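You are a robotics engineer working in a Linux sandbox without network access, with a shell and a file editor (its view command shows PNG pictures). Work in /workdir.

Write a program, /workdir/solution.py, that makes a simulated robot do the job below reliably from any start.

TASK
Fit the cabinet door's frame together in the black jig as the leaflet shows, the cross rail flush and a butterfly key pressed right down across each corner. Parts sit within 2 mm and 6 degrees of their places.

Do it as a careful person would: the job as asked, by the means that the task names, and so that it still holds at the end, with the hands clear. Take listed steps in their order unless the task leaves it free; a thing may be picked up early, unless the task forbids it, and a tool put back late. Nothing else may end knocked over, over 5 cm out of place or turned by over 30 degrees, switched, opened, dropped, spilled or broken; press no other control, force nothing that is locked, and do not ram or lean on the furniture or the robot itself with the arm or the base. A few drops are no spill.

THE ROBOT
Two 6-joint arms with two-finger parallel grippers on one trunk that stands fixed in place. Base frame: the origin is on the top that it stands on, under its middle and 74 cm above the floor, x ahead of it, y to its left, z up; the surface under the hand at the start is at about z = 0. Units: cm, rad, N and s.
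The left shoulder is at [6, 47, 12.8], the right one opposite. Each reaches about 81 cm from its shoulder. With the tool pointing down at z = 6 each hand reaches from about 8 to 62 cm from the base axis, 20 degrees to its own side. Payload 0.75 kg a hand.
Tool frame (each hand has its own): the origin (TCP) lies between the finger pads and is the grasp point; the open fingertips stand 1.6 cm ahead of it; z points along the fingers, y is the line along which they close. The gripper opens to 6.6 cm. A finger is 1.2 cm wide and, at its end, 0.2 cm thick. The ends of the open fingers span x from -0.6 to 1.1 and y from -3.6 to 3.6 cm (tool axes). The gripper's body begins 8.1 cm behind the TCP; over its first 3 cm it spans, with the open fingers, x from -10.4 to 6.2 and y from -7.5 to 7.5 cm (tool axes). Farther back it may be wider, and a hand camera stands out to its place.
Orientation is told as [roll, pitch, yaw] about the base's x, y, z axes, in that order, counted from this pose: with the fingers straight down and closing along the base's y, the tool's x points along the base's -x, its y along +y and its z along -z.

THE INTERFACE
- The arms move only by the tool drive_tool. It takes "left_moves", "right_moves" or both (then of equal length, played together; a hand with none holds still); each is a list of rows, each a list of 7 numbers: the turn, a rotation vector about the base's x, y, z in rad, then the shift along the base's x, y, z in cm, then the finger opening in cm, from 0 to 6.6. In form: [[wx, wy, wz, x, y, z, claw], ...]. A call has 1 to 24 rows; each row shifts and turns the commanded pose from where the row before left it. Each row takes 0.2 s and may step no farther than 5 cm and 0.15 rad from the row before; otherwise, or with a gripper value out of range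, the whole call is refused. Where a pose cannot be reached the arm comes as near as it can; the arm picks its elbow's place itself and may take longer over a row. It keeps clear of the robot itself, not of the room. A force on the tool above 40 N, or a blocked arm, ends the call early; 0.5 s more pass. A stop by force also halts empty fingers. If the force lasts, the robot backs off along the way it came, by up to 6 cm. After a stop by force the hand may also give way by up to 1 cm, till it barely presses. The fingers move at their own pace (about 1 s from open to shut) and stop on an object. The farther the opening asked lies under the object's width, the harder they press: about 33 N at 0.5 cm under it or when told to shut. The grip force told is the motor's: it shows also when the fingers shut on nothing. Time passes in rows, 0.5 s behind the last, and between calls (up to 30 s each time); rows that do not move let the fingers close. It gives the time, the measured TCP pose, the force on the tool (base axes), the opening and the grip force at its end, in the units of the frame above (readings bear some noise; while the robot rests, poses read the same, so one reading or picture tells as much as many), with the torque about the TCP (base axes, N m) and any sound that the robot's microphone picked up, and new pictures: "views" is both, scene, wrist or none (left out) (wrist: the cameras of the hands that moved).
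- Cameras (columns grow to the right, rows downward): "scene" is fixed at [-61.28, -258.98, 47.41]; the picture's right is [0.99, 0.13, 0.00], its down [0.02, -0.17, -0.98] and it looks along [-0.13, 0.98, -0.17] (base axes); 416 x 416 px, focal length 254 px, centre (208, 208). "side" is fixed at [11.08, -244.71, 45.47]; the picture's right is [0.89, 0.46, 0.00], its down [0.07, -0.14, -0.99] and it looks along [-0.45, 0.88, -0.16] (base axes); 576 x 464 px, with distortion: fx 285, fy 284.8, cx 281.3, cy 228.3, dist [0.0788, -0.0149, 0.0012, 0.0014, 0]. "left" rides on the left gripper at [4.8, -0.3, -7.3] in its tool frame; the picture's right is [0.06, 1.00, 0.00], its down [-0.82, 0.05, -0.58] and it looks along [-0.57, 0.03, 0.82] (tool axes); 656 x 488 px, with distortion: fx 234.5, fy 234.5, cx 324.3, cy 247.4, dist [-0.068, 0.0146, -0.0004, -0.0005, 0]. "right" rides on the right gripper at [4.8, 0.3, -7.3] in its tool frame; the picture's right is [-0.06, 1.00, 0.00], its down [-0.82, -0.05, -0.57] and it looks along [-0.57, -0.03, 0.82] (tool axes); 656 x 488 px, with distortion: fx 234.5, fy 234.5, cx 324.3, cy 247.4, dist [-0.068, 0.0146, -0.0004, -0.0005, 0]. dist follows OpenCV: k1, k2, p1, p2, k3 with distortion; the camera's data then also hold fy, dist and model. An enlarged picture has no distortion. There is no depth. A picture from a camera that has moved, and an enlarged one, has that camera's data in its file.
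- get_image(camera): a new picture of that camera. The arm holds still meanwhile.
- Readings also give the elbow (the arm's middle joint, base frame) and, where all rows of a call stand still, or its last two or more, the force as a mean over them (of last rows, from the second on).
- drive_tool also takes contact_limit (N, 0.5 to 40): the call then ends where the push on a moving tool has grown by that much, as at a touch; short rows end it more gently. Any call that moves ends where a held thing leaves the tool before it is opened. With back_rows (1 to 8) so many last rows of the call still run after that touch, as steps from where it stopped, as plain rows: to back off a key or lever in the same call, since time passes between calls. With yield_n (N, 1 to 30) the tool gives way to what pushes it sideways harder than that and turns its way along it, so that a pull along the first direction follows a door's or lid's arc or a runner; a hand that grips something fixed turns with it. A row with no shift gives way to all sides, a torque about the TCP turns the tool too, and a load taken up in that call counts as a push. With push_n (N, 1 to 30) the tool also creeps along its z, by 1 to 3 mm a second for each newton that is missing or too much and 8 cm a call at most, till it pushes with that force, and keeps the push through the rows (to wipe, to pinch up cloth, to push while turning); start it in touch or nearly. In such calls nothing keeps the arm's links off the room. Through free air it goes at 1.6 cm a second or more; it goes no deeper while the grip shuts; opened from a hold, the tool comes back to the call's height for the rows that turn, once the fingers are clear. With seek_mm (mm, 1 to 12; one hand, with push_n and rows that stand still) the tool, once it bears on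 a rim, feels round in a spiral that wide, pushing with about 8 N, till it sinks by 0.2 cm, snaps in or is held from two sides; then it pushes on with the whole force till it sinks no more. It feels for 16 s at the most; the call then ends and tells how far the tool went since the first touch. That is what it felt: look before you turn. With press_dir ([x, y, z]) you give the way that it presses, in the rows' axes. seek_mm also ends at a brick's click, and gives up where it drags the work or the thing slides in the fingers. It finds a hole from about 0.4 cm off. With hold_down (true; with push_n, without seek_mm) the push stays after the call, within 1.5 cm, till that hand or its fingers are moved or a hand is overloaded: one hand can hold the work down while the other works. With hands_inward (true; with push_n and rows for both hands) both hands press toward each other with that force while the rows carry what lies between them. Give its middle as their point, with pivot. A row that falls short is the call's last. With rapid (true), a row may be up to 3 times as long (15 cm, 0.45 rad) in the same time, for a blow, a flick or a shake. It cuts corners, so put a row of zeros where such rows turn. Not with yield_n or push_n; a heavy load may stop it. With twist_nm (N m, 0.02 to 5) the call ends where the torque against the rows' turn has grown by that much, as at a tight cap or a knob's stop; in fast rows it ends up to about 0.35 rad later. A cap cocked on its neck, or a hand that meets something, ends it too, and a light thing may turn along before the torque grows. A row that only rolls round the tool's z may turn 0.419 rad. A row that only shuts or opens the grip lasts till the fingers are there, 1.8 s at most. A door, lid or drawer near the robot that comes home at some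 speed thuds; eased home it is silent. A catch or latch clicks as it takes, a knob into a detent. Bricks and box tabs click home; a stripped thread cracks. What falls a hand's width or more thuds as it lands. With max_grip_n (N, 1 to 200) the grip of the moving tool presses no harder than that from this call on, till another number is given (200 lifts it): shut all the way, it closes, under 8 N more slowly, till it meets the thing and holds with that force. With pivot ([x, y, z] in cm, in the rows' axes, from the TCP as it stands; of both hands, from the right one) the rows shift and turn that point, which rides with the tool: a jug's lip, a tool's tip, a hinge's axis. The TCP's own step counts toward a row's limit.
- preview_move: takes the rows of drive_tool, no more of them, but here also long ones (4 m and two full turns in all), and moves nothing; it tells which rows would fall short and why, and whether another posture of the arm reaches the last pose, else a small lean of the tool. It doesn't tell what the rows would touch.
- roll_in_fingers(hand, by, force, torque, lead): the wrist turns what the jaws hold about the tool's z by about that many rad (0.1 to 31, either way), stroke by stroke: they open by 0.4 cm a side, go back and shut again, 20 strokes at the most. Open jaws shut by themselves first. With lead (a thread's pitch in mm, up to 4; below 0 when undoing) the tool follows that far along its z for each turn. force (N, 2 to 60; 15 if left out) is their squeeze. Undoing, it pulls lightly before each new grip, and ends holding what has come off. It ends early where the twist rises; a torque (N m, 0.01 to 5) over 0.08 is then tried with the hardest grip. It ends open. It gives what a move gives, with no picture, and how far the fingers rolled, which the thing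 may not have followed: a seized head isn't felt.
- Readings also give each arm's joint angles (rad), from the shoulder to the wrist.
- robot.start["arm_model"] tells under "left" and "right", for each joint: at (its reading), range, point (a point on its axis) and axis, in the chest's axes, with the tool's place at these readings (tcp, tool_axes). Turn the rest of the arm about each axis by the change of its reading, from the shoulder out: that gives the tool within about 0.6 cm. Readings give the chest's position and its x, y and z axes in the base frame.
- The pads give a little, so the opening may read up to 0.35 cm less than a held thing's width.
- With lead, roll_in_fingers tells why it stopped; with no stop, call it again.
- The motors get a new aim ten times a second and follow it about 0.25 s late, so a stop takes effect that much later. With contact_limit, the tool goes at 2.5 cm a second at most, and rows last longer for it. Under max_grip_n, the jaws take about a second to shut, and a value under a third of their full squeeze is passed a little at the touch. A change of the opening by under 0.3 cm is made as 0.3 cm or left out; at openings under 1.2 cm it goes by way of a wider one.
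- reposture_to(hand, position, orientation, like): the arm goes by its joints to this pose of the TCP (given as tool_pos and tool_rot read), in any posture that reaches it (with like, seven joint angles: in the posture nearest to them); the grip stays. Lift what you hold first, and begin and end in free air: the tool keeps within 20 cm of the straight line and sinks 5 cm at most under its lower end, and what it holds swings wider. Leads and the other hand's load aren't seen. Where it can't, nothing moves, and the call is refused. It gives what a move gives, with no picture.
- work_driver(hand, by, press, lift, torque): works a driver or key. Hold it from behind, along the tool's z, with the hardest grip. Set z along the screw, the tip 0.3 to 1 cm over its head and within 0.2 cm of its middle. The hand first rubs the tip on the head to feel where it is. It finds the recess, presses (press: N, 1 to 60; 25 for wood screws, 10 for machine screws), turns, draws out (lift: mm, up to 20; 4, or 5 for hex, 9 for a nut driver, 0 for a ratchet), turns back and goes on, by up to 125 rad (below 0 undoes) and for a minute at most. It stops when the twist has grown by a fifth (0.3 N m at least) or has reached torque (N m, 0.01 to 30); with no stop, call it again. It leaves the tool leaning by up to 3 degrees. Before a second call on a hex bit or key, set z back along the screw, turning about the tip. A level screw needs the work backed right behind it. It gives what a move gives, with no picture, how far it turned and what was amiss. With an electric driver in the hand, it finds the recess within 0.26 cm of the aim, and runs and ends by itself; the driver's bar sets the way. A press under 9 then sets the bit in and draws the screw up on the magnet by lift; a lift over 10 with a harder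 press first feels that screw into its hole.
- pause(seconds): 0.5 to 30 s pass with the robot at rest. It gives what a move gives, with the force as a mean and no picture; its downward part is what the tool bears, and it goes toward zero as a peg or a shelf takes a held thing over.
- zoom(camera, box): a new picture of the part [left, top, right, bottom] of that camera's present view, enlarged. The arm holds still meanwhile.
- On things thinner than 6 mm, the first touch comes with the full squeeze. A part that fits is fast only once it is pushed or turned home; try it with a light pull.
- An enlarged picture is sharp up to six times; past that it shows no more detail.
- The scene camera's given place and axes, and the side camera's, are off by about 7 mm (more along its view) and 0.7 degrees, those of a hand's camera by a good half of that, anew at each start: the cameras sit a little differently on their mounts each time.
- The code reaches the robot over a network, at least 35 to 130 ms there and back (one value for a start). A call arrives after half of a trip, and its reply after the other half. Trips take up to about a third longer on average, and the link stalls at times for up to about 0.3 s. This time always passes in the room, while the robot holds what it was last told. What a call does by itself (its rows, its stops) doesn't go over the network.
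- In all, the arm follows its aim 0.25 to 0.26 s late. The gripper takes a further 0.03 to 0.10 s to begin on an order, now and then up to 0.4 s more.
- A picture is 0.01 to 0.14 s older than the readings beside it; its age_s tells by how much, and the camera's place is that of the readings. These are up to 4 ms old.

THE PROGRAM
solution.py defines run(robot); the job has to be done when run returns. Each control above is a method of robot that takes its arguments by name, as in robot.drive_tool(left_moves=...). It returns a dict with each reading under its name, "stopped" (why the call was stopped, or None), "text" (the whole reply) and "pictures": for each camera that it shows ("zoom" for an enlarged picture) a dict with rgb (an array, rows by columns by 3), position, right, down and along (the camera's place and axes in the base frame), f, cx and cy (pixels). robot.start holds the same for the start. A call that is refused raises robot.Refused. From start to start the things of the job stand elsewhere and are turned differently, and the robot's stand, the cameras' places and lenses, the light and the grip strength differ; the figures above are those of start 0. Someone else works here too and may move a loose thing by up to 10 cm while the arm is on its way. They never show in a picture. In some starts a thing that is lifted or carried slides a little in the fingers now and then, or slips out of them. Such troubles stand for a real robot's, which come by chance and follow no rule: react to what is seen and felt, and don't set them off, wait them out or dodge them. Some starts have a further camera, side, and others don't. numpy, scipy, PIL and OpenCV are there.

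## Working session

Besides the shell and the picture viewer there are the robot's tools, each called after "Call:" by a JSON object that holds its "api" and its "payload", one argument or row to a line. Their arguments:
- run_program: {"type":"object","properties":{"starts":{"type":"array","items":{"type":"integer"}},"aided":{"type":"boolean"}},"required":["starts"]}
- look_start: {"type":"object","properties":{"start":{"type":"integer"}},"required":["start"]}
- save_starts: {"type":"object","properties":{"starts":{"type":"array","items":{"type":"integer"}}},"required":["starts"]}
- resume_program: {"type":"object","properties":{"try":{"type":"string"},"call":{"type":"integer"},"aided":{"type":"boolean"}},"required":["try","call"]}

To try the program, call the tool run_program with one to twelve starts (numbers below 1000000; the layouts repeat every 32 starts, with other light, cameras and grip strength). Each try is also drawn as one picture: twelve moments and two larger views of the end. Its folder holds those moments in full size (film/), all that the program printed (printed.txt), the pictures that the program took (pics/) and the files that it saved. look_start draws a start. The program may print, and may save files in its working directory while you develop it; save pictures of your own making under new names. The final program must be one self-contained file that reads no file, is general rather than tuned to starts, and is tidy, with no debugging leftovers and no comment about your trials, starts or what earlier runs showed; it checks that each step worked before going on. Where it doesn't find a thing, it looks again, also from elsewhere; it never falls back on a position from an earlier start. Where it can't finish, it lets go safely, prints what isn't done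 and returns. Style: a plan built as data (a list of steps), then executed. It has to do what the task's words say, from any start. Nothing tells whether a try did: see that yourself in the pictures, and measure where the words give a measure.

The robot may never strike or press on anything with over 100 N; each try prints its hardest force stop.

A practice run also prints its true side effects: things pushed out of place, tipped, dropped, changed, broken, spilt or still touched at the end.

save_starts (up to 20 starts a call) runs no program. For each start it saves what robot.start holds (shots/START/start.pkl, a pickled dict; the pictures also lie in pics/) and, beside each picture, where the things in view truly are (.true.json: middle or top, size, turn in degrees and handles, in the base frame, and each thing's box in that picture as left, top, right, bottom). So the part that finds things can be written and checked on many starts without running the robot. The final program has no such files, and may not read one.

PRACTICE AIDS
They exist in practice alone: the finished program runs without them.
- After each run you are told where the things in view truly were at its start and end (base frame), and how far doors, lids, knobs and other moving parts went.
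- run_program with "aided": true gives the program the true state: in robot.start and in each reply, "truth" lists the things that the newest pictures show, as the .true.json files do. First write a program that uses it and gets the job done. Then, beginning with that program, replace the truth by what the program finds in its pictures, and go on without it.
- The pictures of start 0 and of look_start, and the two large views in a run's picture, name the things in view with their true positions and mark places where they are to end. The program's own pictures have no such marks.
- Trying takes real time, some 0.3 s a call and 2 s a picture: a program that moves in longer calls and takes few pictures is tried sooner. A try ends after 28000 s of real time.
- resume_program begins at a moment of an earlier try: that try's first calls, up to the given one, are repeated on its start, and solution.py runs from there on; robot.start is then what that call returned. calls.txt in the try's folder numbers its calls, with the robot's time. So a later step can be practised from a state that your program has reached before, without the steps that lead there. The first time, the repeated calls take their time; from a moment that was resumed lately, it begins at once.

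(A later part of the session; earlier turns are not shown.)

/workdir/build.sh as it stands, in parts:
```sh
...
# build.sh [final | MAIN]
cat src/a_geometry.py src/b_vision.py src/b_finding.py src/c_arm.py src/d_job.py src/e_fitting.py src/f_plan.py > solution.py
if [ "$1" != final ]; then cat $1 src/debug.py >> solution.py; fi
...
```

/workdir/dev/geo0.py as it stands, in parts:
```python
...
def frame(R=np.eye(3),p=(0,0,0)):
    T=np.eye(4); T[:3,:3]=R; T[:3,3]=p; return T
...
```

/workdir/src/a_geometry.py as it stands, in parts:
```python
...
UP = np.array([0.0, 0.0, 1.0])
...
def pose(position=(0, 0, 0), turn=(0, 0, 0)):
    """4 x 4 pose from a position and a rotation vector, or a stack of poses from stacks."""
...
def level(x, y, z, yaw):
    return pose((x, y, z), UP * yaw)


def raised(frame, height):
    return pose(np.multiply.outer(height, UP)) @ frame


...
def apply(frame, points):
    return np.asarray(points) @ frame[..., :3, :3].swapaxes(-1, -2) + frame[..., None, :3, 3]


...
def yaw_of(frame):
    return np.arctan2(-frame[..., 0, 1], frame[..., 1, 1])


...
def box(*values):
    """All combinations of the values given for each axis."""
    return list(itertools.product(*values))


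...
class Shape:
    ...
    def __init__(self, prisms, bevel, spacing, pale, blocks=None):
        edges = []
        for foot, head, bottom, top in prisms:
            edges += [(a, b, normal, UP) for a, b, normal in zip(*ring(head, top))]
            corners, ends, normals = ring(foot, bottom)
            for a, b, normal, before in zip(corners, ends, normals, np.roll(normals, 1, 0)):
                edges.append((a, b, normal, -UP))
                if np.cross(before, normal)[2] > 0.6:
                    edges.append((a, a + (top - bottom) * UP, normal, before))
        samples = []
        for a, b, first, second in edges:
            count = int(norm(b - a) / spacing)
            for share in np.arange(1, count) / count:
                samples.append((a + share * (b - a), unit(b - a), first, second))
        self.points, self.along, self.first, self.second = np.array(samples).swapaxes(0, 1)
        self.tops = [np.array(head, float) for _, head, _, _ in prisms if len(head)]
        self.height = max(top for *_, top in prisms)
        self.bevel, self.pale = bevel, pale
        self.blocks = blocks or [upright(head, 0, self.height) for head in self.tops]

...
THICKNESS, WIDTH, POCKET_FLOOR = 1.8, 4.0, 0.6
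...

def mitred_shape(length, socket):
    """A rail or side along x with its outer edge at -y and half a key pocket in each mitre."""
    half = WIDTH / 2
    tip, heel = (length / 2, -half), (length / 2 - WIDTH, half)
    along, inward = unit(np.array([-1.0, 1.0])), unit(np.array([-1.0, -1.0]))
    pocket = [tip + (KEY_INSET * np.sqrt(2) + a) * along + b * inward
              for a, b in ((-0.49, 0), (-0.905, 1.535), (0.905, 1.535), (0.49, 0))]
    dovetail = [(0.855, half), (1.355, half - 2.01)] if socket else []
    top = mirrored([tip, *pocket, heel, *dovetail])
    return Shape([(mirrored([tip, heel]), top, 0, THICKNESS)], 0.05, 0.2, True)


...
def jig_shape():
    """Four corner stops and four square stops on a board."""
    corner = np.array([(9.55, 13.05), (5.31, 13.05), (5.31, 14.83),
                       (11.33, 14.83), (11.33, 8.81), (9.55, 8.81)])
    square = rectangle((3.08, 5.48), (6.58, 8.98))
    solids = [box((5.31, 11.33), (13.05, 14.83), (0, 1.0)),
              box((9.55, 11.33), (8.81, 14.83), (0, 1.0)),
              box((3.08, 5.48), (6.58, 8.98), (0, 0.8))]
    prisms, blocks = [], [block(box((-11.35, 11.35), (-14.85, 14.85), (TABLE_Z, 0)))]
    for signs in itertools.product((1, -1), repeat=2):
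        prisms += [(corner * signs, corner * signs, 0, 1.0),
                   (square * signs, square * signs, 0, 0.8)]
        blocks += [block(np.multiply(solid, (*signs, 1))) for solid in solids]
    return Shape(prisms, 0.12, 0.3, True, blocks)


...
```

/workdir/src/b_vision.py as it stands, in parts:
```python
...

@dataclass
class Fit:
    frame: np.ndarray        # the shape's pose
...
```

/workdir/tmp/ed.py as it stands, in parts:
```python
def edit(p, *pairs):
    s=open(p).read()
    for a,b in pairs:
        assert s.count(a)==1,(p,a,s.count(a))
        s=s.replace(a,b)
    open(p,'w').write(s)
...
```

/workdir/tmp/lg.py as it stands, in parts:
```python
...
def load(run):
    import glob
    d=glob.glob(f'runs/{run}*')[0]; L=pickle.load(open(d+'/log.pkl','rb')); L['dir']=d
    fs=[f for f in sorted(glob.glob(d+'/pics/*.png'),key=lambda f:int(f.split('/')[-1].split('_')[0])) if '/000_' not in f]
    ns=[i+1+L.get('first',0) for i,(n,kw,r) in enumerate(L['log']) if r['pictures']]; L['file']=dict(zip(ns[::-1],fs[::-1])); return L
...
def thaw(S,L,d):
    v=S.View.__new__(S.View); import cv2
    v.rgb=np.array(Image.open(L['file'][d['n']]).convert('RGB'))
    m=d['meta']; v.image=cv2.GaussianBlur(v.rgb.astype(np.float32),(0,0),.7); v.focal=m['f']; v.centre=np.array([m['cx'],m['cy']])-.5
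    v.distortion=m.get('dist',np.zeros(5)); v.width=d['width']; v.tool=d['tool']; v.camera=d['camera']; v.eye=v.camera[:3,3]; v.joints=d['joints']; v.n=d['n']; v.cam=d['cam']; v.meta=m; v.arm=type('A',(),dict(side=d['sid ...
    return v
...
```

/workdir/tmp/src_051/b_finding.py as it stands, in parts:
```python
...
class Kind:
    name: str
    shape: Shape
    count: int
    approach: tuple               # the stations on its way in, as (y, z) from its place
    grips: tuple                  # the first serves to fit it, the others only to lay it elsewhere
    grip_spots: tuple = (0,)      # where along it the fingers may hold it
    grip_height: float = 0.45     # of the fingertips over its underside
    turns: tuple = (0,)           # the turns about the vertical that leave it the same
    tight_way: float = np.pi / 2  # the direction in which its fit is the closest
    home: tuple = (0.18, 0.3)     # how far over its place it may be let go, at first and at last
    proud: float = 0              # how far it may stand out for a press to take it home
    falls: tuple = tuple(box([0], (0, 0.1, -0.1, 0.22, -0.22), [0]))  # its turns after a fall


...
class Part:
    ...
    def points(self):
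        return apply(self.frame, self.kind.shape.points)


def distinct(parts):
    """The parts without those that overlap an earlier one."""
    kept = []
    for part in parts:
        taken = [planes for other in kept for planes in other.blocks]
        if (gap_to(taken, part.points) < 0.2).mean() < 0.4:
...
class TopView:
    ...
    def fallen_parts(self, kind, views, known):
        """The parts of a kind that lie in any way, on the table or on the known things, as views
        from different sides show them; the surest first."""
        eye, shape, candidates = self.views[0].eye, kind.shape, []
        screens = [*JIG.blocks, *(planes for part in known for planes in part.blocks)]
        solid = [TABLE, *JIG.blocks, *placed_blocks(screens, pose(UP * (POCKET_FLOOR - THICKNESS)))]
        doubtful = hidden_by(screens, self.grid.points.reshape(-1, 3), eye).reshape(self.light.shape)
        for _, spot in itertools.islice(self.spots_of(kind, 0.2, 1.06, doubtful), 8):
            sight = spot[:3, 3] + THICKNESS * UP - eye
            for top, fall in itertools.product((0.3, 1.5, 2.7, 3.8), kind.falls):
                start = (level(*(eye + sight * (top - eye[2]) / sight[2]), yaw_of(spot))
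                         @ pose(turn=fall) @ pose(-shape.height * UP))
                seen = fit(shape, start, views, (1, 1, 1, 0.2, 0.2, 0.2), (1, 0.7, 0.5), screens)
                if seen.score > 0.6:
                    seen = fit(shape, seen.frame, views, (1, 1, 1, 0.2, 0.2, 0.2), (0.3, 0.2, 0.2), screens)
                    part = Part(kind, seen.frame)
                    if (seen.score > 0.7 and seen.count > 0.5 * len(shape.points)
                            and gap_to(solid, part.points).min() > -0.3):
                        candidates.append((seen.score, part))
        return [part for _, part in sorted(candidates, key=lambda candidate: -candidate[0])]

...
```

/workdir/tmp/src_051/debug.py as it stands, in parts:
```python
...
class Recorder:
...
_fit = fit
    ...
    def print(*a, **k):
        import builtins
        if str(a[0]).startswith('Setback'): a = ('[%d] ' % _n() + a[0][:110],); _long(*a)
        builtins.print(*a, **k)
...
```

```bash
cd /workdir && diff tmp/src_051/a_geometry.py src/a_geometry.py; for f in b_vision b_finding c_arm d_job e_fitting f_plan; do diff tmp/src_051/$f.py src/$f.py; done; cat tmp/c1.py; cat tmp/lg.py; cat src/debug.py
```

```text
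135,136c135,136
<     """The corners of an outline, anticlockwise at height z, and the normals of its sides."""
<     corners = np.c_[outline, np.full(len(outline), z)]
---
>     """The sides of an outline at height z, anticlockwise: their ends and their normals."""
>     corners = np.c_[np.reshape(outline, (-1, 2)), np.full(len(outline), z)]
142a143,145
> FACES = np.array([(0, 0, 1), (0, 0, -1), (0, 1, 0), (0, -1, 0)])  # that a part can lie on
> 
> 
144,145c147,148
<     """Upright prisms (foot outline, top outline, height), kept as points along their edges, each
<     with the normals of its two faces, and as convex blocks that hide and obstruct things."""
---
>     """Upright prisms (foot outline, top outline, bottom, top), kept as points along their edges,
>     each with the normals of its two faces, and as convex blocks that hide and obstruct things."""
149,155c152,158
<         for foot, top, height in prisms:
<             edges += [(a, b, n, UP) for a, b, n in zip(*ring(top, height))]
<             corners, ends, normals = ring(foot, 0) if len(foot) else ((), (), np.zeros((0, 3)))
<             for a, b, n, before in zip(corners, ends, normals, np.roll(normals, 1, 0)):
<                 edges.append((a, b, n, -UP))
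<                 if np.cross(before, n)[2] > 0.6:
<                     edges.append((a, a + height * UP, n, before))
---
>         for foot, head, bottom, top in prisms:
>             edges += [(a, b, normal, UP) for a, b, normal in zip(*ring(head, top))]
>             corners, ends, normals = ring(foot, bottom)
>             for a, b, normal, before in zip(corners, ends, normals, np.roll(normals, 1, 0)):
>                 edges.append((a, b, normal, -UP))
>                 if np.cross(before, normal)[2] > 0.6:
>                     edges.append((a, a + (top - bottom) * UP, normal, before))
162,164c165,166
<         self.on_top = self.second[:, 2] > 0.5
<         self.tops = [np.array(top, float) for _, top, _ in prisms]
<         self.height = max(height for _, _, height in prisms)
---
>         self.tops = [np.array(head, float) for _, head, _, _ in prisms if len(head)]
>         self.height = max(top for *_, top in prisms)
166c168
<         self.blocks = blocks or [upright(top, 0, height) for _, top, height in prisms]
---
>         self.blocks = blocks or [upright(head, 0, self.height) for head in self.tops]
168c170
<     def edges_from(self, eye):
---
>     def edges_from(self, eye, up):
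170,173c172,173
<         and which have the top, being better lit, paler than what lies beyond."""
<         sight = unit(eye - self.points)
<         first, second = dot(self.first, sight), dot(self.second, sight)
<         across = unit(np.cross(self.along, sight))
---
>         which bound the upper face, and where that, being better lit, is paler than the beyond."""
>         sight, face = unit(eye - self.points), FACES[np.argmax(FACES @ (up + 0.3 * unit(eye)))]
174a175,177
>         upper = np.where((self.first @ face > self.second @ face)[:, None], self.first, self.second)
>         seen = dot(upper, sight), dot(middle - upper, sight)
>         across = unit(np.cross(self.along, sight))
176c179
<         bulge = np.where(((first > 0) & (second > 0))[:, None], unit(middle), outward)
---
>         bulge = np.where((np.minimum(*seen) > 0)[:, None], unit(middle), outward)
178,180c181,183
<         off_top = np.where(dot(across, self.first) < 0, -1, 1)[:, None]
<         return (core + self.bevel * bulge, across * off_top, np.maximum(first, second) > 0.25,
<                 self.on_top & (self.pale | (first > 0.1)))
---
>         across[dot(across, middle - upper) < 0] *= -1
>         return (core + self.bevel * bulge, across, np.maximum(*seen) > 0.25, upper @ face > 0.8,
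>                 (upper @ up > 0.8) & (self.pale | (seen[1] > 0.1)))
198c201
<     return Shape([(mirrored([tip, heel]), top, THICKNESS)], 0.05, 0.2, True)
---
>     return Shape([(mirrored([tip, heel]), top, 0, THICKNESS)], 0.05, 0.2, True)
202,204c205,210
<     top = mirrored([(5.45, -1.29), (5.45, -0.78), (7.45, -1.29),
<                     (7.45, 1.29), (5.45, 0.78), (5.45, 1.29)])
<     return Shape([((), top, THICKNESS)], 0.04, 0.12, False)
---
>     """A bar along x with a dovetail on the upper half of each end."""
>     bar = rectangle((-5.45, 5.45), (-1.29, 1.29))
>     tail = np.array([(5.45, -0.78), (7.45, -1.29), (7.45, 1.29), (5.45, 0.78)])
>     return Shape([(bar, mirrored([bar[1], *tail, bar[2]]), 0, THICKNESS),
>                   *((foot, (), THICKNESS / 2, THICKNESS) for foot in (tail, -tail))],
>                  0.04, 0.12, False)
209c215
<     return Shape([(outline, outline, 2.0)], 0.03, 0.12, False)
---
>     return Shape([(outline, outline, 0, 2.0)], 0.03, 0.12, False)
222c228,229
<         prisms += [(corner * signs, corner * signs, 1.0), (square * signs, square * signs, 0.8)]
---
>         prisms += [(corner * signs, corner * signs, 0, 1.0),
>                    (square * signs, square * signs, 0, 0.8)]
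52,53c52,54
<         points, across, facing, paler = shape.edges_from(apply(inv(frame), self.eye)[0])
<         chosen = facing & (shape.on_top | (radius < 0.35))
---
>         eye = apply(inv(frame), self.eye)[0]
>         points, across, facing, on_top, paler = shape.edges_from(eye, frame[2, :3])
>         chosen = facing & (on_top | (radius < 0.35))
185c185
<                 view.shows(part.points[slot.kind.shape.on_top]).mean() > 0.5 for view in views)]
---
>                 view.shows(part.points).mean() > 0.5 for view in views)]
"""refit logged fits of a shape"""
import sys,glob; sys.path[:0]=['tmp']
from lg import *; import solution as S
from collections import defaultdict
name=sys.argv[1]; R=defaultdict(list)
for run in sys.argv[2:]:
  for d in sorted(glob.glob('runs/%s*'%run)):
    L=load(d[5:]); cache={}; last={}
    for n in L['notes']:
        if n[1]!=name: continue
        key=(tuple(v['n'] for v in n[3]),tuple(n[4]))
        if key not in last or n[8]>last[key][8]: last[key]=n
    for n in last.values():
        vs=[cache.get(v['n']) or cache.setdefault(v['n'],thaw(S,L,v)) for v in n[3]]
        sh=getattr(S,name).shape
        f=S._fit(sh,n[2],vs,n[4],n[5],n[6],-0.1 if name=='KEY' and vs[0].cam=='zoom' and vs[0].width<3.5 else 0.25)
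        R[tuple(n[4])].append((n[8],f.score,*S.untwist(S.inv(n[7])@f.frame),d[5:],vs[0].n))
for k,v in R.items():
    a=np.array([x[:8] for x in v if x[0]>0.5]); print(k,len(a),'old',np.percentile(a[:,0],[0,10,50]),'new',np.percentile(a[:,1],[0,10,50]),'d',a[:,2:].mean(0),a[:,2:].std(0))
    print('   ',[(x[8],x[9],round(x[0],2),round(x[1],2)) for x in sorted(v,key=lambda x:x[1]) if x[0]>0.5][:5])
import pickle,sys,numpy as np
sys.path.insert(0,'.')
from PIL import Image
np.set_printoptions(precision=3,suppress=True,linewidth=200)
def load(run):
    import glob
    d=glob.glob(f'runs/{run}*')[0]; L=pickle.load(open(d+'/log.pkl','rb')); L['dir']=d
    fs=[f for f in sorted(glob.glob(d+'/pics/*.png'),key=lambda f:int(f.split('/')[-1].split('_')[0])) if '/000_' not in f]
    ns=[i+1+L.get('first',0) for i,(n,kw,r) in enumerate(L['log']) if r['pictures']]; L['file']=dict(zip(ns[::-1],fs[::-1])); return L
def mont(ims,cols,out,sc=1):
    w=int(max(i.shape[1] for i in ims)*sc); h=int(max(i.shape[0] for i in ims)*sc)
    W=Image.new('RGB',(w*cols,h*((len(ims)+cols-1)//cols)))
    for k,i in enumerate(ims):
        I=Image.fromarray(i); W.paste(I.resize((int(I.width*sc),int(I.height*sc)),Image.LANCZOS),((k%cols)*w,(k//cols)*h))
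    W.save(out)
def thaw(S,L,d):
    v=S.View.__new__(S.View); import cv2
    v.rgb=np.array(Image.open(L['file'][d['n']]).convert('RGB'))
    m=d['meta']; v.image=cv2.GaussianBlur(v.rgb.astype(np.float32),(0,0),.7); v.focal=m['f']; v.centre=np.array([m['cx'],m['cy']])-.5
    v.distortion=m.get('dist',np.zeros(5)); v.width=d['width']; v.tool=d['tool']; v.camera=d['camera']; v.eye=v.camera[:3,3]; v.joints=d['joints']; v.n=d['n']; v.cam=d['cam']; v.meta=m; v.arm=type('A',(),dict(side=d['side']))
    return v
def truths(L):
    th={}
    for r in [L['start']]+[r for _,_,r in L['log']]:
        t=r.get('truth')
        if not t: continue
        for x in (t['things'] if isinstance(t,dict) and 'things' in t else t): th[(x['name'],tuple(x['centre']))]=x
    return list(th.values())
def draw(S,v,shape,frame,screens=(),im=None,col=(0,255,0)):
    import cv2
    im=v.rgb.copy() if im is None else im
    p,a,f,_,_=shape.edges_from(S.apply(S.inv(frame),v.eye)[0],frame[2,:3]); P=S.apply(frame,p[f]); P=P[v.shows(P,screens)]
    for u in v.project(P): cv2.circle(im,tuple(np.round(u*16).astype(int)),12,col,-1,cv2.LINE_AA,4)
    return im


# ======================================================================== development only
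import pickle as _pickle, time as _time, traceback as _tb
np.set_printoptions(precision=3, suppress=True, linewidth=200)
class Recorder:
    def __init__(s, robot):
        s.r = robot; s.start = robot.start; s.Refused = robot.Refused; s.log = []; s.n = 0; s.truth = {}
    def __getattr__(s, name):
        def call(**kw):
            r = getattr(s.r, name)(**kw); s.n += 1
            q = {k: v for k, v in r.items() if k != 'pictures'}
            q['pictures'] = {c: {k: v for k, v in p.items() if k != 'rgb'} for c, p in (r.get('pictures') or {}).items()}
            s.log.append((name, kw, q))
            if r.get('stopped'): _long('  [%d] STOPPED' % s.n, r['stopped'])
            elif 'out of reach' in r.get('text', '') or 'short' in r.get('text', ''): print('  [%d] TEXT' % s.n, [l for l in r['text'].split('\n') if 'reach' in l or 'short' in l])
            return r
        return call
NOTES = []
_view_init = View.__init__
def _vi(self, arm, picture):
    _view_init(self, arm, picture); self.n = getattr(arm.robot, 'n', 0); self.cam = 'zoom' if 'dist' not in picture else arm.side
    self.meta = {k: v for k, v in picture.items() if k != 'rgb'}
View.__init__ = _vi
def _freeze(v): return dict(n=v.n, cam=v.cam, side=v.arm.side, joints=v.joints, width=v.width, tool=v.tool, camera=v.camera, meta=v.meta)
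_fit = fit
def fit(shape, start, views, spread, radii, screens=(), margin=0.25):
    f = _fit(shape, start, views, spread, radii, screens, margin)
    if spread[3] != 0.2: NOTES.append(('fit', shape_name(shape), start, [_freeze(v) for v in views], spread, radii, list(screens), f.frame, f.score, f.count))
    return f
def shape_name(s):
    for k, v in globals().items():
        if v is s and k.isupper(): return k
        if hasattr(v, 'shape') and getattr(v, 'shape') is s and k.isupper(): return k
_run = run
def run(robot):
    rec = Recorder(robot); t = _time.time(); REC[:] = [rec]
    try: _run(rec)
    except Exception: _tb.print_exc(file=__import__('sys').stdout)
    finally:
        print('calls', rec.n, 'real %.0f s, cpu %.0f s' % (_time.time() - t, _time.process_time()))
        _pickle.dump(dict(start={k: v for k, v in rec.start.items() if k != 'pictures'}, log=rec.log, notes=NOTES, first=rec.n - len(rec.log)), open('log.pkl', 'wb'))
def checkpoint(label, state):
    import io
    class P(_pickle.Pickler):
        def persistent_id(s, o):
            if type(o) is Recorder: return 'robot'
            if isinstance(o, type) and globals().get(o.__name__) is o and o.__module__ == __name__: return ('class', o.__name__)
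            for i, k in enumerate(KINDS):
                if o is k: return ('kind', i)
            for i, k in enumerate(SLOTS):
                if o is k: return ('slot', i)
    f = io.BytesIO(); P(f, 1).dump(state); n = REC[0].n
    open('state_%d.pkl' % n, 'wb').write(f.getvalue()); print('== checkpoint', label, 'call', n)
def restore(robot, run, n):
    import glob
    class U(_pickle.Unpickler):
        def persistent_load(s, p): return robot if p == 'robot' else globals()[p[1]] if p[0] == 'class' else (KINDS if p[0] == 'kind' else SLOTS)[p[1]]
    robot.n = n
    return U(open(glob.glob('/workdir/runs/%s*/state_%d.pkl' % (run, n))[0], 'rb')).load()
REC = []
def true_parts(robot, arm):
    """Truth of the last pictures, in the base frame."""
    for _, _, r in robot.log[::-1]:
        t = r.get('truth')
        if t: return t['things'] if isinstance(t, dict) else t
def _wrap(cls, name, before=None, after=None):
    f = getattr(cls, name)
    def g(self, *a, **k):
        x = before(self, *a, **k) if before else None
        r = f(self, *a, **k)
        if after: after(self, r, x, *a, **k)
        return r
    g.__name__ = name; setattr(cls, name, g)
def _n(): return REC[0].n if REC else 0
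def _f(v, d=2): return ' '.join('%.*f' % (d, x) for x in v)
LONG = []
def _long(*a): LONG.append(' '.join(map(str, a))); open('long.txt', 'a').write(LONG[-1] + '\n')
def _short(*a): print(*a); _long(*a)
def _lastfits(k): return ' '.join('%s%.2f/%d' % (n[1][0], n[8], n[9]) for n in NOTES[k:])
_checkpoint = checkpoint
def checkpoint(label, state):
    import io, contextlib
    with contextlib.redirect_stdout(io.StringIO()): _checkpoint(label, state)
    _long('== checkpoint', label, _n())
if REC is not None:
    _wrap(Bench, 'survey', None, lambda s, r, x: (_short('[%d] survey' % _n(), ''.join(p.kind.name[0] for p in s.loose), 'tall', len(s.fixed) - len(FURNITURE), 'cal', [len(a.sightings) for a in s.arms])))
    _wrap(Joiner, 'install', lambda s, slot: checkpoint(slot.name, s))
    _wrap(Bench, 'choose', None, lambda s, m, x, slot: _long('[%d]' % _n(), slot.name, m.arm.side, 'span %.1f cost %.1f lean %.2f spot %.1f' % (m.grip.span, m.cost, tilt_of(m.grasp @ DOWN), (m.grasp @ pose(TIP))[0, 3]), 'RELAY ' + _f(m.goal[:3, 3], 0) if not slot.has(Part(slot.kind, m.goal)) else ''))
    _wrap(Joiner, 'locate', lambda s, a, p: (len(NOTES), p.frame), lambda s, r, x, a, p: _long('  [%d] locate' % _n(), _lastfits(x[0]).split()[0], _f(step_between(x[1], p.frame)[[0, 1, 2, 5]])))
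    _wrap(Joiner, 'measure_load', lambda s, *a: (len(NOTES), s.load.frame), lambda s, r, x, a, *k: _long('  [%d] load' % _n(), 'w', a.width, _lastfits(x[0]), _f(untwist(inv(x[1]) @ s.load.frame), 3)))
    _wrap(Joiner, 'gauge', lambda s, *a: len(NOTES), lambda s, r, x, a, slot, goal: (_long('  [%d] gauge' % _n(), _lastfits(x + 4), _f(untwist(inv(goal) @ r), 3)), checkpoint('gauge', (s, a, slot, goal, r))))
    TRACE = []
    def _creep(s, r, x, miss, sink, wiggle=None): TRACE.append((s.tool(), s.push, wiggle is not None))
    _wrap(Arm, 'creep', None, _creep)
    def _settled(s, r, x, arm, kind, held, place, *a):
        at = [untwist(inv(place) @ t @ held) for t, _, _ in TRACE]
        _long('  [%d] settle' % _n(), r, 'n', len(TRACE), 'wig', sum(t[2] for t in TRACE), ' '.join('%.1f,%.1f,%.1f%s(%.0f)' % (*u[:3] * 10, '*' * t[2], t[1]) for u, t in list(zip(at, TRACE))[-8:]), _f(at[-1][3:] * 1000, 0), 'F', _f(REC[0].log[-1][2][arm.side + '_contact_force'], 0))
        print('%s%d/%d%s' % (kind.name[0], len(TRACE), sum(t[2] for t in TRACE), '' if r else '!'), end=' ')
    _wrap(Joiner, 'settle', lambda *a, **k: TRACE.clear(), _settled)
    def _conf(s, r, x, slot, views):
        if len(NOTES) == x: return _long('  [%d] confirm' % _n(), slot.name, 'unseen')
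        n = NOTES[-1] if NOTES[-1][8] > NOTES[-2][8] + .05 else NOTES[-2]
        e = min((untwist(inv(slot.frame @ level(0, 0, 0, t)) @ n[7]) for t in slot.kind.turns), key=lambda e: abs(e[5]))
        if not r or slot is list(s.fitted)[-1] or len(s.fitted) == 9: _long('  [%d] confirm' % _n(), slot.name, r, _lastfits(x), _f(e[:3]), _f(e[3:], 3))
        if not r: print('?' + slot.kind.name[0], end=' ')
    _wrap(Joiner, 'confirm', lambda *a: len(NOTES), _conf)
    _wrap(Bench, 'entered', lambda *a: len(NOTES), lambda s, r, x, kind, place, views: _long('  [%d] entered' % _n(), kind.name, _lastfits(x), _f(untwist(inv(place) @ max(NOTES[x:], key=lambda n: n[8])[7])), bool(r)))
    _wrap(Joiner, 'free_hands', lambda s: _n() and checkpoint('setback', s))
    _wrap(Bench, 'search', lambda s, *a: (checkpoint('search', (s, *a)), _time.process_time())[1], lambda s, r, x, kind, spot, yaw: _long('  [%d] search' % _n(), kind.name, _f(spot, 0), 'cpu %.0f' % (_time.process_time() - x), ' | '.join(_f(untwist(p.frame)[:3], 1) + ' t%.2f' % tilt_of(p.frame) for p in s.loose if p.kind is kind)))
    def print(*a, **k):
        import builtins
        if str(a[0]).startswith('Setback'): a = ('[%d] ' % _n() + a[0][:110],); _long(*a)
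        builtins.print(*a, **k)
    for _st in PLAN: _st.action = getattr(Joiner, _st.action.__name__)
```

```bash
cd /workdir && grep -v checkpoint runs/051_start27/long.txt | sed -n '/cross/,$p' | head -50; ls runs/052*; ls runs/052*/pics | head -50; cat tmp/ov.py
```

```text
[237] cross rail left span 2.6 cost 0.5 lean 0.15 spot 0.0 
  [241] locate C0.80/288 -0.18 -0.00 -0.11 0.00
  [247] locate C0.71/263 0.01 0.03 -0.10 0.00
  [255] load w 2.5 C0.78/181 C0.87/180 C0.87/181 C0.47/178 0.026 0.080 0.130 0.000 0.020 -0.001
  [256] STOPPED stopped in row 13 (left hand): the held thing left the tool; the commanded pose is now the measured one
[256] Setback in 'fit the cross rail': the left arm was stopped (stopped in row 13 (left hand): the held thing left 
  [302] entered cross rail C0.00/0 C0.00/0 C0.00/0 0.00 0.00 0.00 0.00 0.00 0.00 False
  [302] search cross rail 9 30 4 cpu 7 7.7 26.0 -1.7 t0.11
[302] survey cbbbb tall 2 cal [12, 8]
[302] cross rail left span 2.6 cost 1.7 lean 0.15 spot -1.5 
  [304] locate C0.75/225 0.18 -0.13 0.17 0.00
  [309] locate C0.77/220 -0.12 0.08 -0.04 0.00
  [317] load w 2.5 C0.57/156 C0.75/154 C0.66/148 C0.62/156 -0.072 -0.093 0.178 0.001 -0.037 -0.005
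  [319] load w 2.5 C0.60/154 C0.64/151 C0.74/151 C0.62/155 0.348 0.054 -0.239 0.001 -0.069 -0.012
  [319] gauge J0.89/102 R0.50/2 R0.00/0 0.028 -0.090 0.056 0.000 0.000 0.002
  [336] settle True n 15 wig 6 3.1,0.4,5.5*(1) 3.1,0.4,5.5(3) 3.0,0.3,5.4(5) 2.9,0.3,5.5*(7) 3.0,-0.2,4.7*(6) 2.6,-0.0,4.6*(8) 2.4,0.1,4.4*(10) 2.3,0.3,3.3*(10) -9 11 -28 F -0 -2 12
  [340] entered cross rail C0.71/219 C0.71/219 C0.71/224 0.28 0.01 0.73 -0.00 -0.07 0.01 True
  [362] confirm cross rail True C0.69/464 C0.64/588 -0.16 0.03 -0.13 -0.038 0.009 0.008
[362] far left key right span 3.0 cost 1.0 lean 0.00 spot 0.0 RELAY -22 0 -2
  [366] locate K0.94/122 -0.11 0.24 0.08 0.06
  [372] locate K1.00/122 -0.01 0.05 -0.02 0.00
  [380] load w 2.89 K0.98/111 K0.99/111 K0.99/111 K0.99/111 -0.079 -0.042 -0.069 -0.004 -0.001 -0.000
  [383] load w 2.89 K0.95/111 K0.53/60 K0.50/60 K0.95/111 -0.001 -0.004 -0.002 0.001 -0.000 -0.000
  [395] settle True n 10 wig 0 0.9,0.9,10.8(-0) 0.4,-0.9,9.4(-1) -0.2,0.2,7.7(-0) -0.2,0.5,6.7(-1) -0.4,-0.3,3.8(0) 0.4,1.1,0.3(0) 0.5,1.7,-0.0(2) 0.6,1.5,0.2(4) 7 0 -2 F 0 5 10
[398] far left key left span 3.0 cost 0.0 lean 0.00 spot 0.0 
  [403] locate K0.98/122 0.17 -0.10 -0.07 0.00
  [409] locate K0.99/122 -0.01 -0.04 -0.03 -0.01
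  [417] load w 2.89 K0.83/112 K0.85/110 K0.82/110 K0.86/110 0.080 0.084 0.070 0.012 0.005 -0.005
  [421] load w 2.89 K0.97/111 K0.96/111 K0.98/111 K0.90/111 -0.005 0.010 0.048 -0.022 -0.001 0.004
  [421] gauge J0.88/56 R0.98/138 S0.99/148 0.068 -0.015 0.071 0.000 0.000 0.026
  [432] settle True n 9 wig 0 -1.3,-0.7,15.8(0) 0.4,0.2,15.2(-2) -0.2,0.4,12.9(-1) -0.1,0.3,10.3(0) -0.5,0.5,9.1(1) -0.3,0.1,8.7(3) 0.1,0.2,3.3(1) 0.1,0.0,2.7(3) -1 -3 1 F 4 -2 8
  [436] entered butterfly key K0.83/86 K0.66/91 K0.76/99 -0.03 0.12 0.12 0.02 0.02 0.00 True
  [451] confirm far left key True K0.71/171 K0.72/172 0.05 -0.08 -0.08 0.031 -0.023 0.010
[451] near left key right span 3.0 cost 1.0 lean 0.00 spot 0.0 RELAY -22 -0 -2
  [455] locate K0.91/122 0.20 0.10 -0.23 -0.02
  [461] locate K0.98/122 -0.00 0.02 -0.01 0.01
  [469] load w 2.89 K0.94/110 K0.95/110 K0.95/110 K0.95/110 -0.092 -0.092 0.154 0.005 -0.001 -0.012
  [473] load w 2.89 K0.95/110 K0.96/110 K0.95/110 K0.95/110 -0.003 -0.004 -0.005 -0.003 0.003 0.004
  [485] settle True n 10 wig 0 0.8,-0.9,13.1(-1) 0.3,0.5,9.4(-1) 0.3,0.0,7.6(-1) -0.8,0.6,6.0(-0) -0.5,0.6,3.6(-0) -0.7,0.9,0.5(-2) -0.4,1.1,-0.3(2) -0.4,1.6,-0.3(4) 12 6 4 F -0 2 10
[488] near left key left span 3.0 cost 0.0 lean 0.00 spot 0.0 
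  [493] locate K0.98/122 0.23 -0.10 -0.06 0.00
  [499] locate K1.00/122 -0.01 -0.02 -0.03 -0.00
  [507] load w 2.89 K0.85/122 K0.84/122 K0.85/122 K0.84/122 0.069 -0.039 -0.008 0.016 0.001 -0.002
  [510] load w 2.89 K0.98/122 K0.98/122 K0.97/111 K0.98/122 0.007 0.050 0.121 -0.028 -0.007 0.004
  [510] gauge J0.82/120 R0.99/108 S0.94/104 -0.022 0.055 -0.002 0.000 0.000 -0.003
  [528] settle True n 16 wig 0 -1.5,-0.4,13.7(-1) 1.3,0.1,13.5(-2) -0.4,-0.3,13.5(-1) -0.9,-2.1,13.5(0) -0.3,0.6,11.5(0) 0.2,-0.4,9.4(2) 0.5,-0.2,7.0(2) 0.7,-0.0,4.1(1) 4 -2 1 F 0 1 3
  [532] entered butterfly key K0.88/84 K0.91/86 K0.92/88 -0.02 0.11 0.21 0.02 0.02 0.00 True
  [548] confirm near left key True K0.89/155 K0.88/155 -0.00 0.20 0.10 0.008 0.017 -0.007
[548] far right key right span 3.0 cost 0.0 lean 0.00 spot 0.0 
  [551] locate K0.95/122 0.23 0.09 -0.18 -0.00
calls.txt
film
film.png
log.pkl
long.txt
pics
printed.txt
solution.py
379_left.json
379_left.png
382_right.json
382_right.png
383_zoom.json
383_zoom.png
387_right.json
387_right.png
388_zoom.json
388_zoom.png
392_right.json
392_right.png
399_right.json
399_right.png
410_right.json
410_right.png
411_zoom.json
411_zoom.png
"""ov.py RUN first_call last_call [scale] [cols]: pictures with fits drawn"""
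import sys; sys.path[:0]=['tmp']
from lg import *; import solution as S, cv2
L=load(sys.argv[1]); a,b=int(sys.argv[2]),int(sys.argv[3]); sc=float(sys.argv[4]) if len(sys.argv)>4 else 1; cols=int(sys.argv[5]) if len(sys.argv)>5 else 3
F={}
for n in L['notes']:
    if n[0]=='fit':
        for d in n[3]:
            if a<=d['n']<=b: F.setdefault(d['n'],[d,{}])[1][n[1],tuple((n[7][:2,3]/4).round())]=n
ims=[]
for k in sorted(L['file']):
    if not a<=k<=b: continue
    if k not in F: im=np.array(Image.open(L['file'][k]).convert('RGB')); txt=''
    else:
        d,fs=F[k]; v=thaw(S,L,d); im=v.rgb.copy(); txt=''
        for (name,_),n in fs.items():
            sh=getattr(S,name); sh=getattr(sh,'shape',sh)
            im=draw(S,v,sh,n[7],n[6],im,(0,255,0) if n[8]>.65 else (255,0,0)); txt+=' %s%.2f'%(name[0],n[8])
        for sd in (1,-1):
            for u in v.project(S.apply(v.tool,S.finger_corners(v.width,sd)[:4])): cv2.circle(im,tuple(u.round().astype(int)),1,(255,0,255),-1)
    im=cv2.resize(im,None,fx=656/max(im.shape[1],im.shape[0]*656/488),fy=656/max(im.shape[1],im.shape[0]*656/488),interpolation=cv2.INTER_AREA)
    cv2.putText(im,str(k)+txt,(5,22),0,.7,(255,255,0),2); ims.append(im)
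mont(ims,min(cols,len(ims)),'tmp/a.png',sc)
```

```bash
cd /workdir && python tmp/ov.py 051_start27 298 319 0.75 3 && ls runs/051_start27/pics | grep png | sed -n '70,110p' | tr '\n' ' '
```

```text
313_left.png 315_left.png 320_right.png 322_right.png 324_right.png 326_right.png 328_right.png 330_right.png 333_right.png 335_right.png 337_right.png 340_left.png 342_left.png 345_left.png 350_left.png 358_left.png 360_left.png 382_left.png 404_left.png 406_left.png 410_right.png 416_right.png 424_right.png 425_zoom.png 427_right.png 428_zoom.png 449_left.png 455_left.png 462_left.png 463_zoom.png 466_left.png 467_zoom.png 483_left.png 496_left.png 498_left.png 503_right.png 509_right.png 516_right.png 517_zoom.png 520_right.png 521_zoom.png 
```

View /workdir/tmp/a.png

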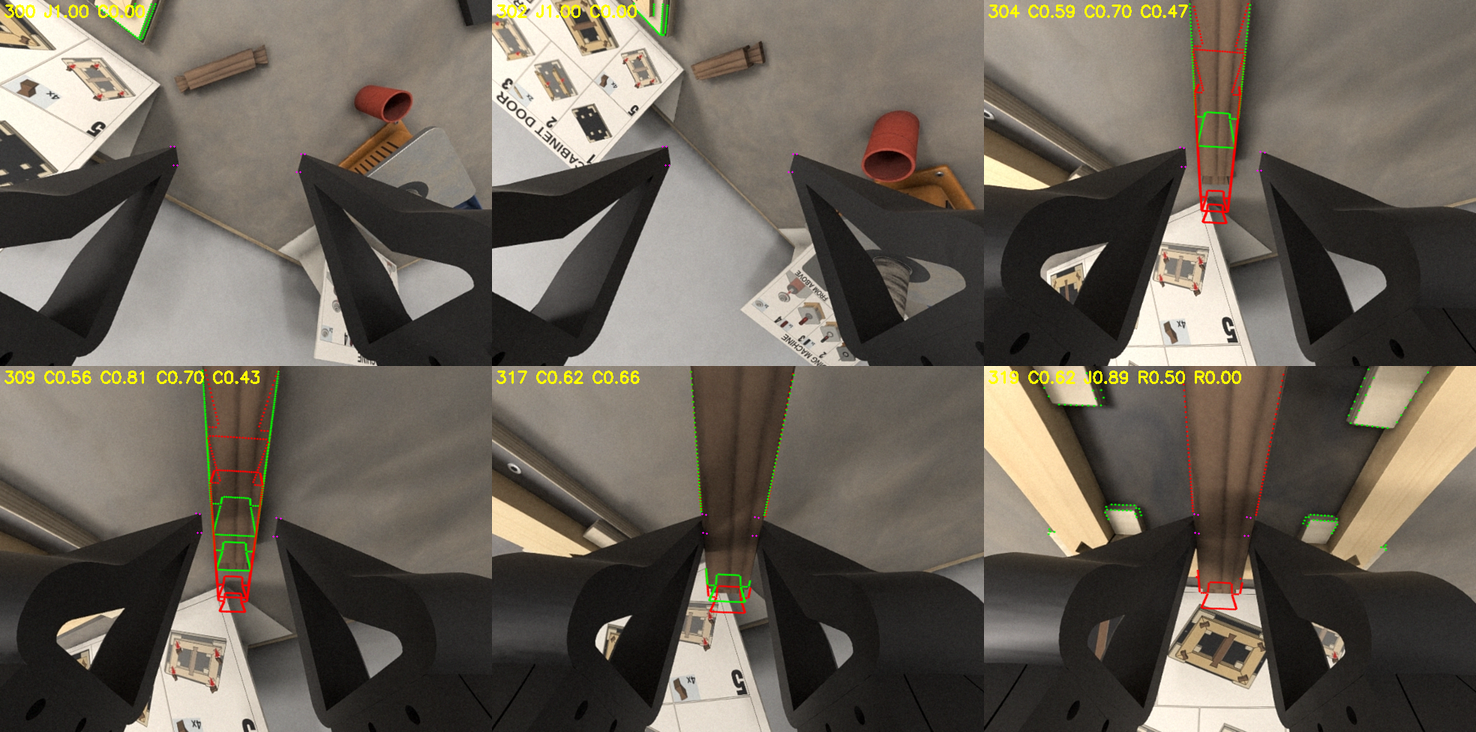

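```bash
cd /workdir && cat > tmp/e51.py <<'EOF'
import sys; sys.path.insert(0,'tmp')
from ed import *
edit('src/a_geometry.py',
('''    each with the normals of its two faces, and as convex blocks that hide and obstruct things."""

    def __init__(self, prisms, bevel, spacing, pale, blocks=None):
''','''    each with the normals of its two faces, and as convex blocks that hide and obstruct things.
    Of a dim shape, only the edges of the upper face show."""

    def __init__(self, prisms, bevel, spacing, pale=False, dim=False, blocks=None):
'''),
('self.bevel, self.pale = bevel, pale','self.bevel, self.pale, self.dim = bevel, pale, dim'),
('0, THICKNESS)], 0.05, 0.2, True)','0, THICKNESS)], 0.05, 0.2, pale=True)'),
('0.04, 0.12, False)','0.04, 0.12, dim=True)'),
('0.03, 0.12, False)','0.03, 0.12)'),
('0.12, 0.3, True, blocks)','0.12, 0.3, pale=True, blocks=blocks)'),
('''def mitred_shape(length''','''def tumbled(turn):
    """A turn of a part about its middle."""
    return pose(UP * THICKNESS / 2, turn) @ pose(-UP * THICKNESS / 2)


def mitred_shape(length'''),
)
edit('src/b_vision.py',('(on_top | (radius < 0.35))','(on_top | (radius < 0.35 and not shape.dim))'))
edit('src/b_finding.py',
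('''    falls: tuple = tuple(box([0], (0, 0.1, -0.1, 0.22, -0.22), [0]))  # its turns after a fall
''','''    falls: tuple = BAR_FALLS      # the turns that a fall may leave it with
'''),
('''@dataclass
class Grip:''','''BAR_FALLS = (*((0, flip + slope, 0) for flip in (0, np.pi) for slope in (0, 0.1, -0.1, 0.22, -0.22)),
             (np.pi / 2, 0, 0), (-np.pi / 2, 0, 0))


@dataclass
class Grip:'''),
('''        return apply(self.frame, self.kind.shape.points)

''','''        return apply(self.frame, self.kind.shape.points)

    @property
    def roll(self):
        """By how many quarter turns about its length it lies on another face than it should."""
        return round(np.arctan2(self.frame[2, 1], self.frame[2, 2]) / (np.pi / 2))

'''),
('''                start = (level(*(eye + sight * (top - eye[2]) / sight[2]), yaw_of(spot))
                         @ pose(turn=fall) @ pose(-shape.height * UP))
''','''                under = eye + sight * (top - eye[2]) / sight[2] - shape.height * UP
                start = level(*under, yaw_of(spot)) @ tumbled(fall)
'''),
('candidates.append((seen.score, part))','candidates.append((seen.score - 0.04 * bool(part.roll), part))'),
)
EOF
python tmp/e51.py && ./build.sh && python tmp/c1.py CROSS 051 2>&1 | cut -c1-260; ls runs/051_start27/state_* | tr '\n' ' '; grep -h "search" runs/0[45]*/long.txt | grep -v checkpoint | wc -l
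```

```text
(1, 1, 0.1, 0.01, 0.01, 0.1) 16 old [0.514 0.532 0.764] new [0.514 0.532 0.764] d [-0.  0. -0.  0.  0. -0.] [0. 0. 0. 0. 0. 0.]
    [('051_start30', 509, np.float64(0.51), np.float64(0.51)), ('051_start27', 748, np.float64(0.53), np.float64(0.53)), ('051_start27', 700, np.float64(0.53), np.float64(0.53)), ('051_start30', 31, np.float64(0.57), np.float64(0.57)), ('051_start29', 87, np.f
(1, 1, 0.3, 0.02, 0.02, 0.1) 16 old [0.679 0.75  0.866] new [0.679 0.75  0.866] d [-0.  0.  0.  0. -0.  0.] [0. 0. 0. 0. 0. 0.]
    [('051_start30', 296, np.float64(0.68), np.float64(0.68)), ('051_start27', 247, np.float64(0.71), np.float64(0.71)), ('051_start27', 304, np.float64(0.79), np.float64(0.79)), ('051_start27', 241, np.float64(0.8), np.float64(0.8)), ('051_start30', 290, np.f
(0.4, 0.1, 0.4, 0.012, 0.08, 0.012) 15 old [0.735 0.785 0.881] new [0.735 0.785 0.881] d [ 0. -0. -0.  0.  0. -0.] [0. 0. 0. 0. 0. 0.]
    [('051_start27', 319, np.float64(0.74), np.float64(0.74)), ('051_start27', 317, np.float64(0.75), np.float64(0.75)), ('051_start30', 305, np.float64(0.84), np.float64(0.84)), ('051_start26', 286, np.float64(0.85), np.float64(0.85)), ('051_start27', 255, np
(0.2, 0.2, 0.3, 0.1, 0.1, 0.03) 9 old [0.592 0.634 0.781] new [0.592 0.634 0.781] d [-0.  0. -0. -0.  0.  0.] [0. 0. 0. 0. 0. 0.]
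    [('051_start27', 755, np.float64(0.59), np.float64(0.59)), ('051_start27', 803, np.float64(0.64), np.float64(0.64)), ('051_start27', 340, np.float64(0.71), np.float64(0.71)), ('051_start27', 707, np.float64(0.73), np.float64(0.73)), ('051_start31', 317, np
(0.2, 0.2, 0.4, 0.04, 0.04, 0.02) 46 old [0.599 0.673 0.78 ] new [0.599 0.673 0.78 ] d [ 0.  0.  0. -0. -0.  0.] [0. 0. 0. 0. 0. 0.]
    [('051_start27', 837, np.float64(0.6), np.float64(0.6)), ('051_start27', 833, np.float64(0.61), np.float64(0.61)), ('051_start27', 841, np.float64(0.65), np.float64(0.65)), ('051_start27', 546, np.float64(0.66), np.float64(0.66)), ('051_start27', 449, np.f
runs/051_start27/state_110.pkl runs/051_start27/state_131.pkl runs/051_start27/state_151.pkl runs/051_start27/state_169.pkl runs/051_start27/state_191.pkl runs/051_start27/state_212.pkl runs/051_start27/state_237.pkl runs/051_start27/state_256.pkl runs/051_start27/state_297.pkl runs/051_start27/state_302.pkl runs/051_start27/state_319.pkl runs/051_start27/state_362.pkl runs/051_start27/state_421.pkl runs/051_start27/state_451.pkl runs/051_start27/state_510.pkl runs/051_start27/state_548.pkl runs/051_start27/state_569.pkl runs/051_start27/state_599.pkl runs/051_start27/state_621.pkl runs/051_start27/state_661.pkl runs/051_start27/state_704.pkl runs/051_start27/state_709.pkl runs/051_start27/state_72.pkl runs/051_start27/state_752.pkl runs/051_start27/state_757.pkl runs/051_start27/state_800.pkl runs/051_start27/state_805.pkl runs/051_start27/state_93.pkl 35
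```

```bash
cd /workdir && cat > tmp/c2.py <<'EOF'
"""upright vs flipped on logged confirm fits"""
import sys,glob; sys.path[:0]=['tmp']
from lg import *; import solution as S
from collections import defaultdict
from multiprocessing import Pool
def one(d):
    out=[]
    L=load(d[5:]); cache={}; N=[n for n in L['notes'] if tuple(n[4])==(0.2,0.2,0.4,0.04,0.04,0.02) and n[1]!='KEY']
    for near,far in zip(N[::2],N[1::2]):
        n=near
        vs=[cache.get(v['n']) or cache.setdefault(v['n'],thaw(S,L,v)) for v in n[3]]
        k=getattr(S,n[1])
        f=S._fit(k.shape,S.raised(n[2]@S.tumbled((0,np.pi,0)),0.8*k.proud),vs,n[4],far[5],n[6])
        out.append((n[1],d[5:],vs[0].n,round(float(max(near[8],far[8])),2),round(float(f.score),2),f.count,round(float(f.frame[2,3]),2)))
    return out
if __name__=='__main__':
    ds=[d for run in sys.argv[1:] for d in sorted(glob.glob('runs/%s*'%run))]
    R=sum(Pool(4).map(one,ds),[])
    for name in ('RAIL','SIDE','CROSS'):
        r=sorted([x for x in R if x[0]==name],key=lambda x:x[3]-x[4])
        print(name,len(r),np.percentile([x[3]-x[4] for x in r],[0,1,5,25,50,90]))
        for x in r[:12 if name=='CROSS' else 5]: print('   ',x[1:])
EOF
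nproc; time python tmp/c2.py 048 049 050 051
```

```text
2
RAIL 276 [-0.04  -0.03  -0.01   0.02   0.04   0.085]
    ('051_start27', 829, 0.88, 0.92, 505, 1.83)
    ('048_start23', 645, 0.84, 0.87, 454, 1.81)
    ('051_start27', 650, 0.88, 0.91, 577, 1.85)
    ('051_start27', 837, 0.88, 0.91, 512, 1.87)
    ('048_start20', 654, 0.9, 0.92, 601, 1.82)
SIDE 236 [-0.05 -0.04 -0.02  0.    0.02  0.06]
    ('051_start27', 837, 0.94, 0.99, 257, 1.95)
    ('051_start27', 829, 0.92, 0.97, 261, 1.9)
    ('048_start21', 675, 0.89, 0.93, 269, 1.86)
    ('048_start25', 631, 0.77, 0.81, 435, 1.85)
    ('048_start22', 537, 0.9, 0.93, 292, 1.82)
CROSS 102 [-0.11 -0.11 -0.06 -0.01  0.02  0.17]
    ('051_start27', 546, 0.66, 0.77, 621, 2.63)
    ('051_start27', 833, 0.61, 0.72, 692, 2.73)
    ('048_start22', 529, 0.71, 0.8, 488, 1.81)
    ('051_start30', 755, 0.73, 0.8, 468, 1.85)
    ('051_start27', 841, 0.65, 0.72, 692, 2.74)
    ('051_start27', 837, 0.6, 0.66, 692, 2.73)
    ('051_start27', 360, 0.69, 0.74, 610, 2.62)
    ('051_start30', 375, 0.75, 0.8, 466, 1.83)
    ('051_start31', 645, 0.73, 0.78, 477, 1.8)
    ('048_start21', 382, 0.77, 0.81, 465, 1.8)
    ('051_start28', 666, 0.72, 0.76, 472, 1.78)
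    ('051_start27', 449, 0.67, 0.71, 668, 2.66)
real	0m25.974s
user	0m49.276s
sys	0m0.847s
```

```bash
cd /workdir && grep "search" runs/04[3-9]*/long.txt runs/05*/long.txt | grep -v checkpoint | cut -c1-150; grep -l fallen_parts tmp/*.py | head
```

```text
runs/043_start13/long.txt:  [405] search butterfly key -15 -35 -2 cpu 18 -10.5 -35.3 -1.6 t0.01 | -15.0 -34.7 -1.6 t0.08 | -5.8 -19.9 -1.6 t0.06 | 21.
runs/043_start13/long.txt:  [493] search butterfly key 7 10 1 cpu 14 -15.0 -34.9 -1.5 t0.00 | 21.0 -28.6 -1.5 t0.00 | -10.6 -35.4 -1.5 t0.00
runs/043_start13/long.txt:  [500] search butterfly key 0 0 0 cpu 15 -15.0 -34.9 -1.5 t0.00 | 21.0 -28.6 -1.5 t0.00 | -10.6 -35.4 -1.5 t0.00
runs/043_start9/long.txt:  [411] search butterfly key 7 10 1 cpu 16 11.8 -31.1 -1.5 t0.00 | 10.6 -23.5 -1.5 t0.00 | -21.9 -30.7 -1.5 t0.00
runs/043_start9/long.txt:  [417] search butterfly key 0 0 0 cpu 17 10.6 -23.7 -1.5 t0.03 | 11.8 -31.1 -1.5 t0.00 | -21.9 -30.7 -1.5 t0.00
runs/043_start9/long.txt:  [513] search butterfly key 7 10 1 cpu 16 11.8 -31.0 -1.5 t0.00 | 10.5 -23.6 -1.5 t0.00
runs/043_start9/long.txt:  [520] search butterfly key 0 0 0 cpu 17 11.8 -31.0 -1.5 t0.00 | 10.5 -23.6 -1.5 t0.00
runs/043_start9/long.txt:  [717] search butterfly key -7 11 1 cpu 18 15.0 19.5 -1.5 t0.00
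runs/043_start9/long.txt:  [723] search butterfly key 0 0 0 cpu 17 13.8 18.6 -0.1 t0.89 | 15.0 19.5 -1.5 t0.00
runs/043_start9/long.txt:  [772] search butterfly key -7 11 1 cpu 17 
runs/043_start9/long.txt:  [778] search butterfly key 0 0 0 cpu 18 8.5 12.3 1.6 t0.06
runs/043_start9/long.txt:  [866] search butterfly key -11 30 -2 cpu 20 -11.2 30.3 -1.5 t0.05
runs/043_start9/long.txt:  [873] search butterfly key 0 0 0 cpu 16 -11.2 30.3 -1.5 t0.05
runs/043_start9/long.txt:  [1000] search butterfly key 7 -11 1 cpu 16 
runs/043_start9/long.txt:  [1004] search butterfly key 0 0 0 cpu 20 
runs/046_start2/long.txt:  [303] search cross rail 8 38 4 cpu 7 8.1 36.9 -1.6 t0.01
runs/046_start7/long.txt:  [683] search butterfly key -17 -41 -1 cpu 14 -17.3 -41.1 -1.6 t0.05
runs/046_start7/long.txt:  [745] search butterfly key -17 -41 -1 cpu 14 -17.9 -41.1 -1.4 t0.01
runs/046_start9/long.txt:  [257] search short side -4 8 4 cpu 6 -6.8 5.3 1.8 t0.01 | 3.3 -43.0 -1.4 t0.00
runs/047_start17/long.txt:  [176] search long rail -21 5 4 cpu 9 -21.3 4.8 -1.5 t0.03 | 0.2 31.1 -1.4 t0.00
runs/047_start17/long.txt:  [491] search cross rail 5 45 4 cpu 7 4.5 44.2 -1.4 t0.04
runs/047_start17/long.txt:  [593] search cross rail -22 5 4 cpu 9 -21.4 5.2 -1.6 t0.01
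runs/048_start23/long.txt:  [211] search short side -11 -28 5 cpu 8 -13.4 -25.2 -1.5 t0.02 | 21.0 -33.3 -1.4 t0.01
runs/048_start24/long.txt:  [453] search cross rail 0 0 0 cpu 10 -0.0 -0.1 0.5 t0.07
runs/048_start24/long.txt:  [527] search cross rail 0 0 0 cpu 9 -0.1 -0.0 0.5 t0.07
runs/048_start24/long.txt:  [600] search cross rail 0 0 0 cpu 9 -0.0 -0.1 0.4 t0.07
runs/048_start24/long.txt:  [676] search cross rail 0 0 0 cpu 9 -0.0 -0.1 0.5 t0.07
runs/048_start24/long.txt:  [750] search cross rail 0 0 0 cpu 9 -0.1 -0.1 0.5 t0.07
runs/048_start24/long.txt:  [824] search cross rail 0 0 0 cpu 8 -0.0 -0.1 0.5 t0.07
runs/051_start27/long.txt:  [302] search cross rail 9 30 4 cpu 7 7.7 26.0 -1.7 t0.11
runs/051_start27/long.txt:  [709] search cross rail 0 -0 0 cpu 9 0.2 0.6 -0.8 t0.14
runs/051_start27/long.txt:  [757] search cross rail 0 -0 0 cpu 9 0.2 0.8 -0.8 t0.22
runs/051_start27/long.txt:  [805] search cross rail 0 -0 0 cpu 9 -0.1 -0.1 1.0 t0.06
```

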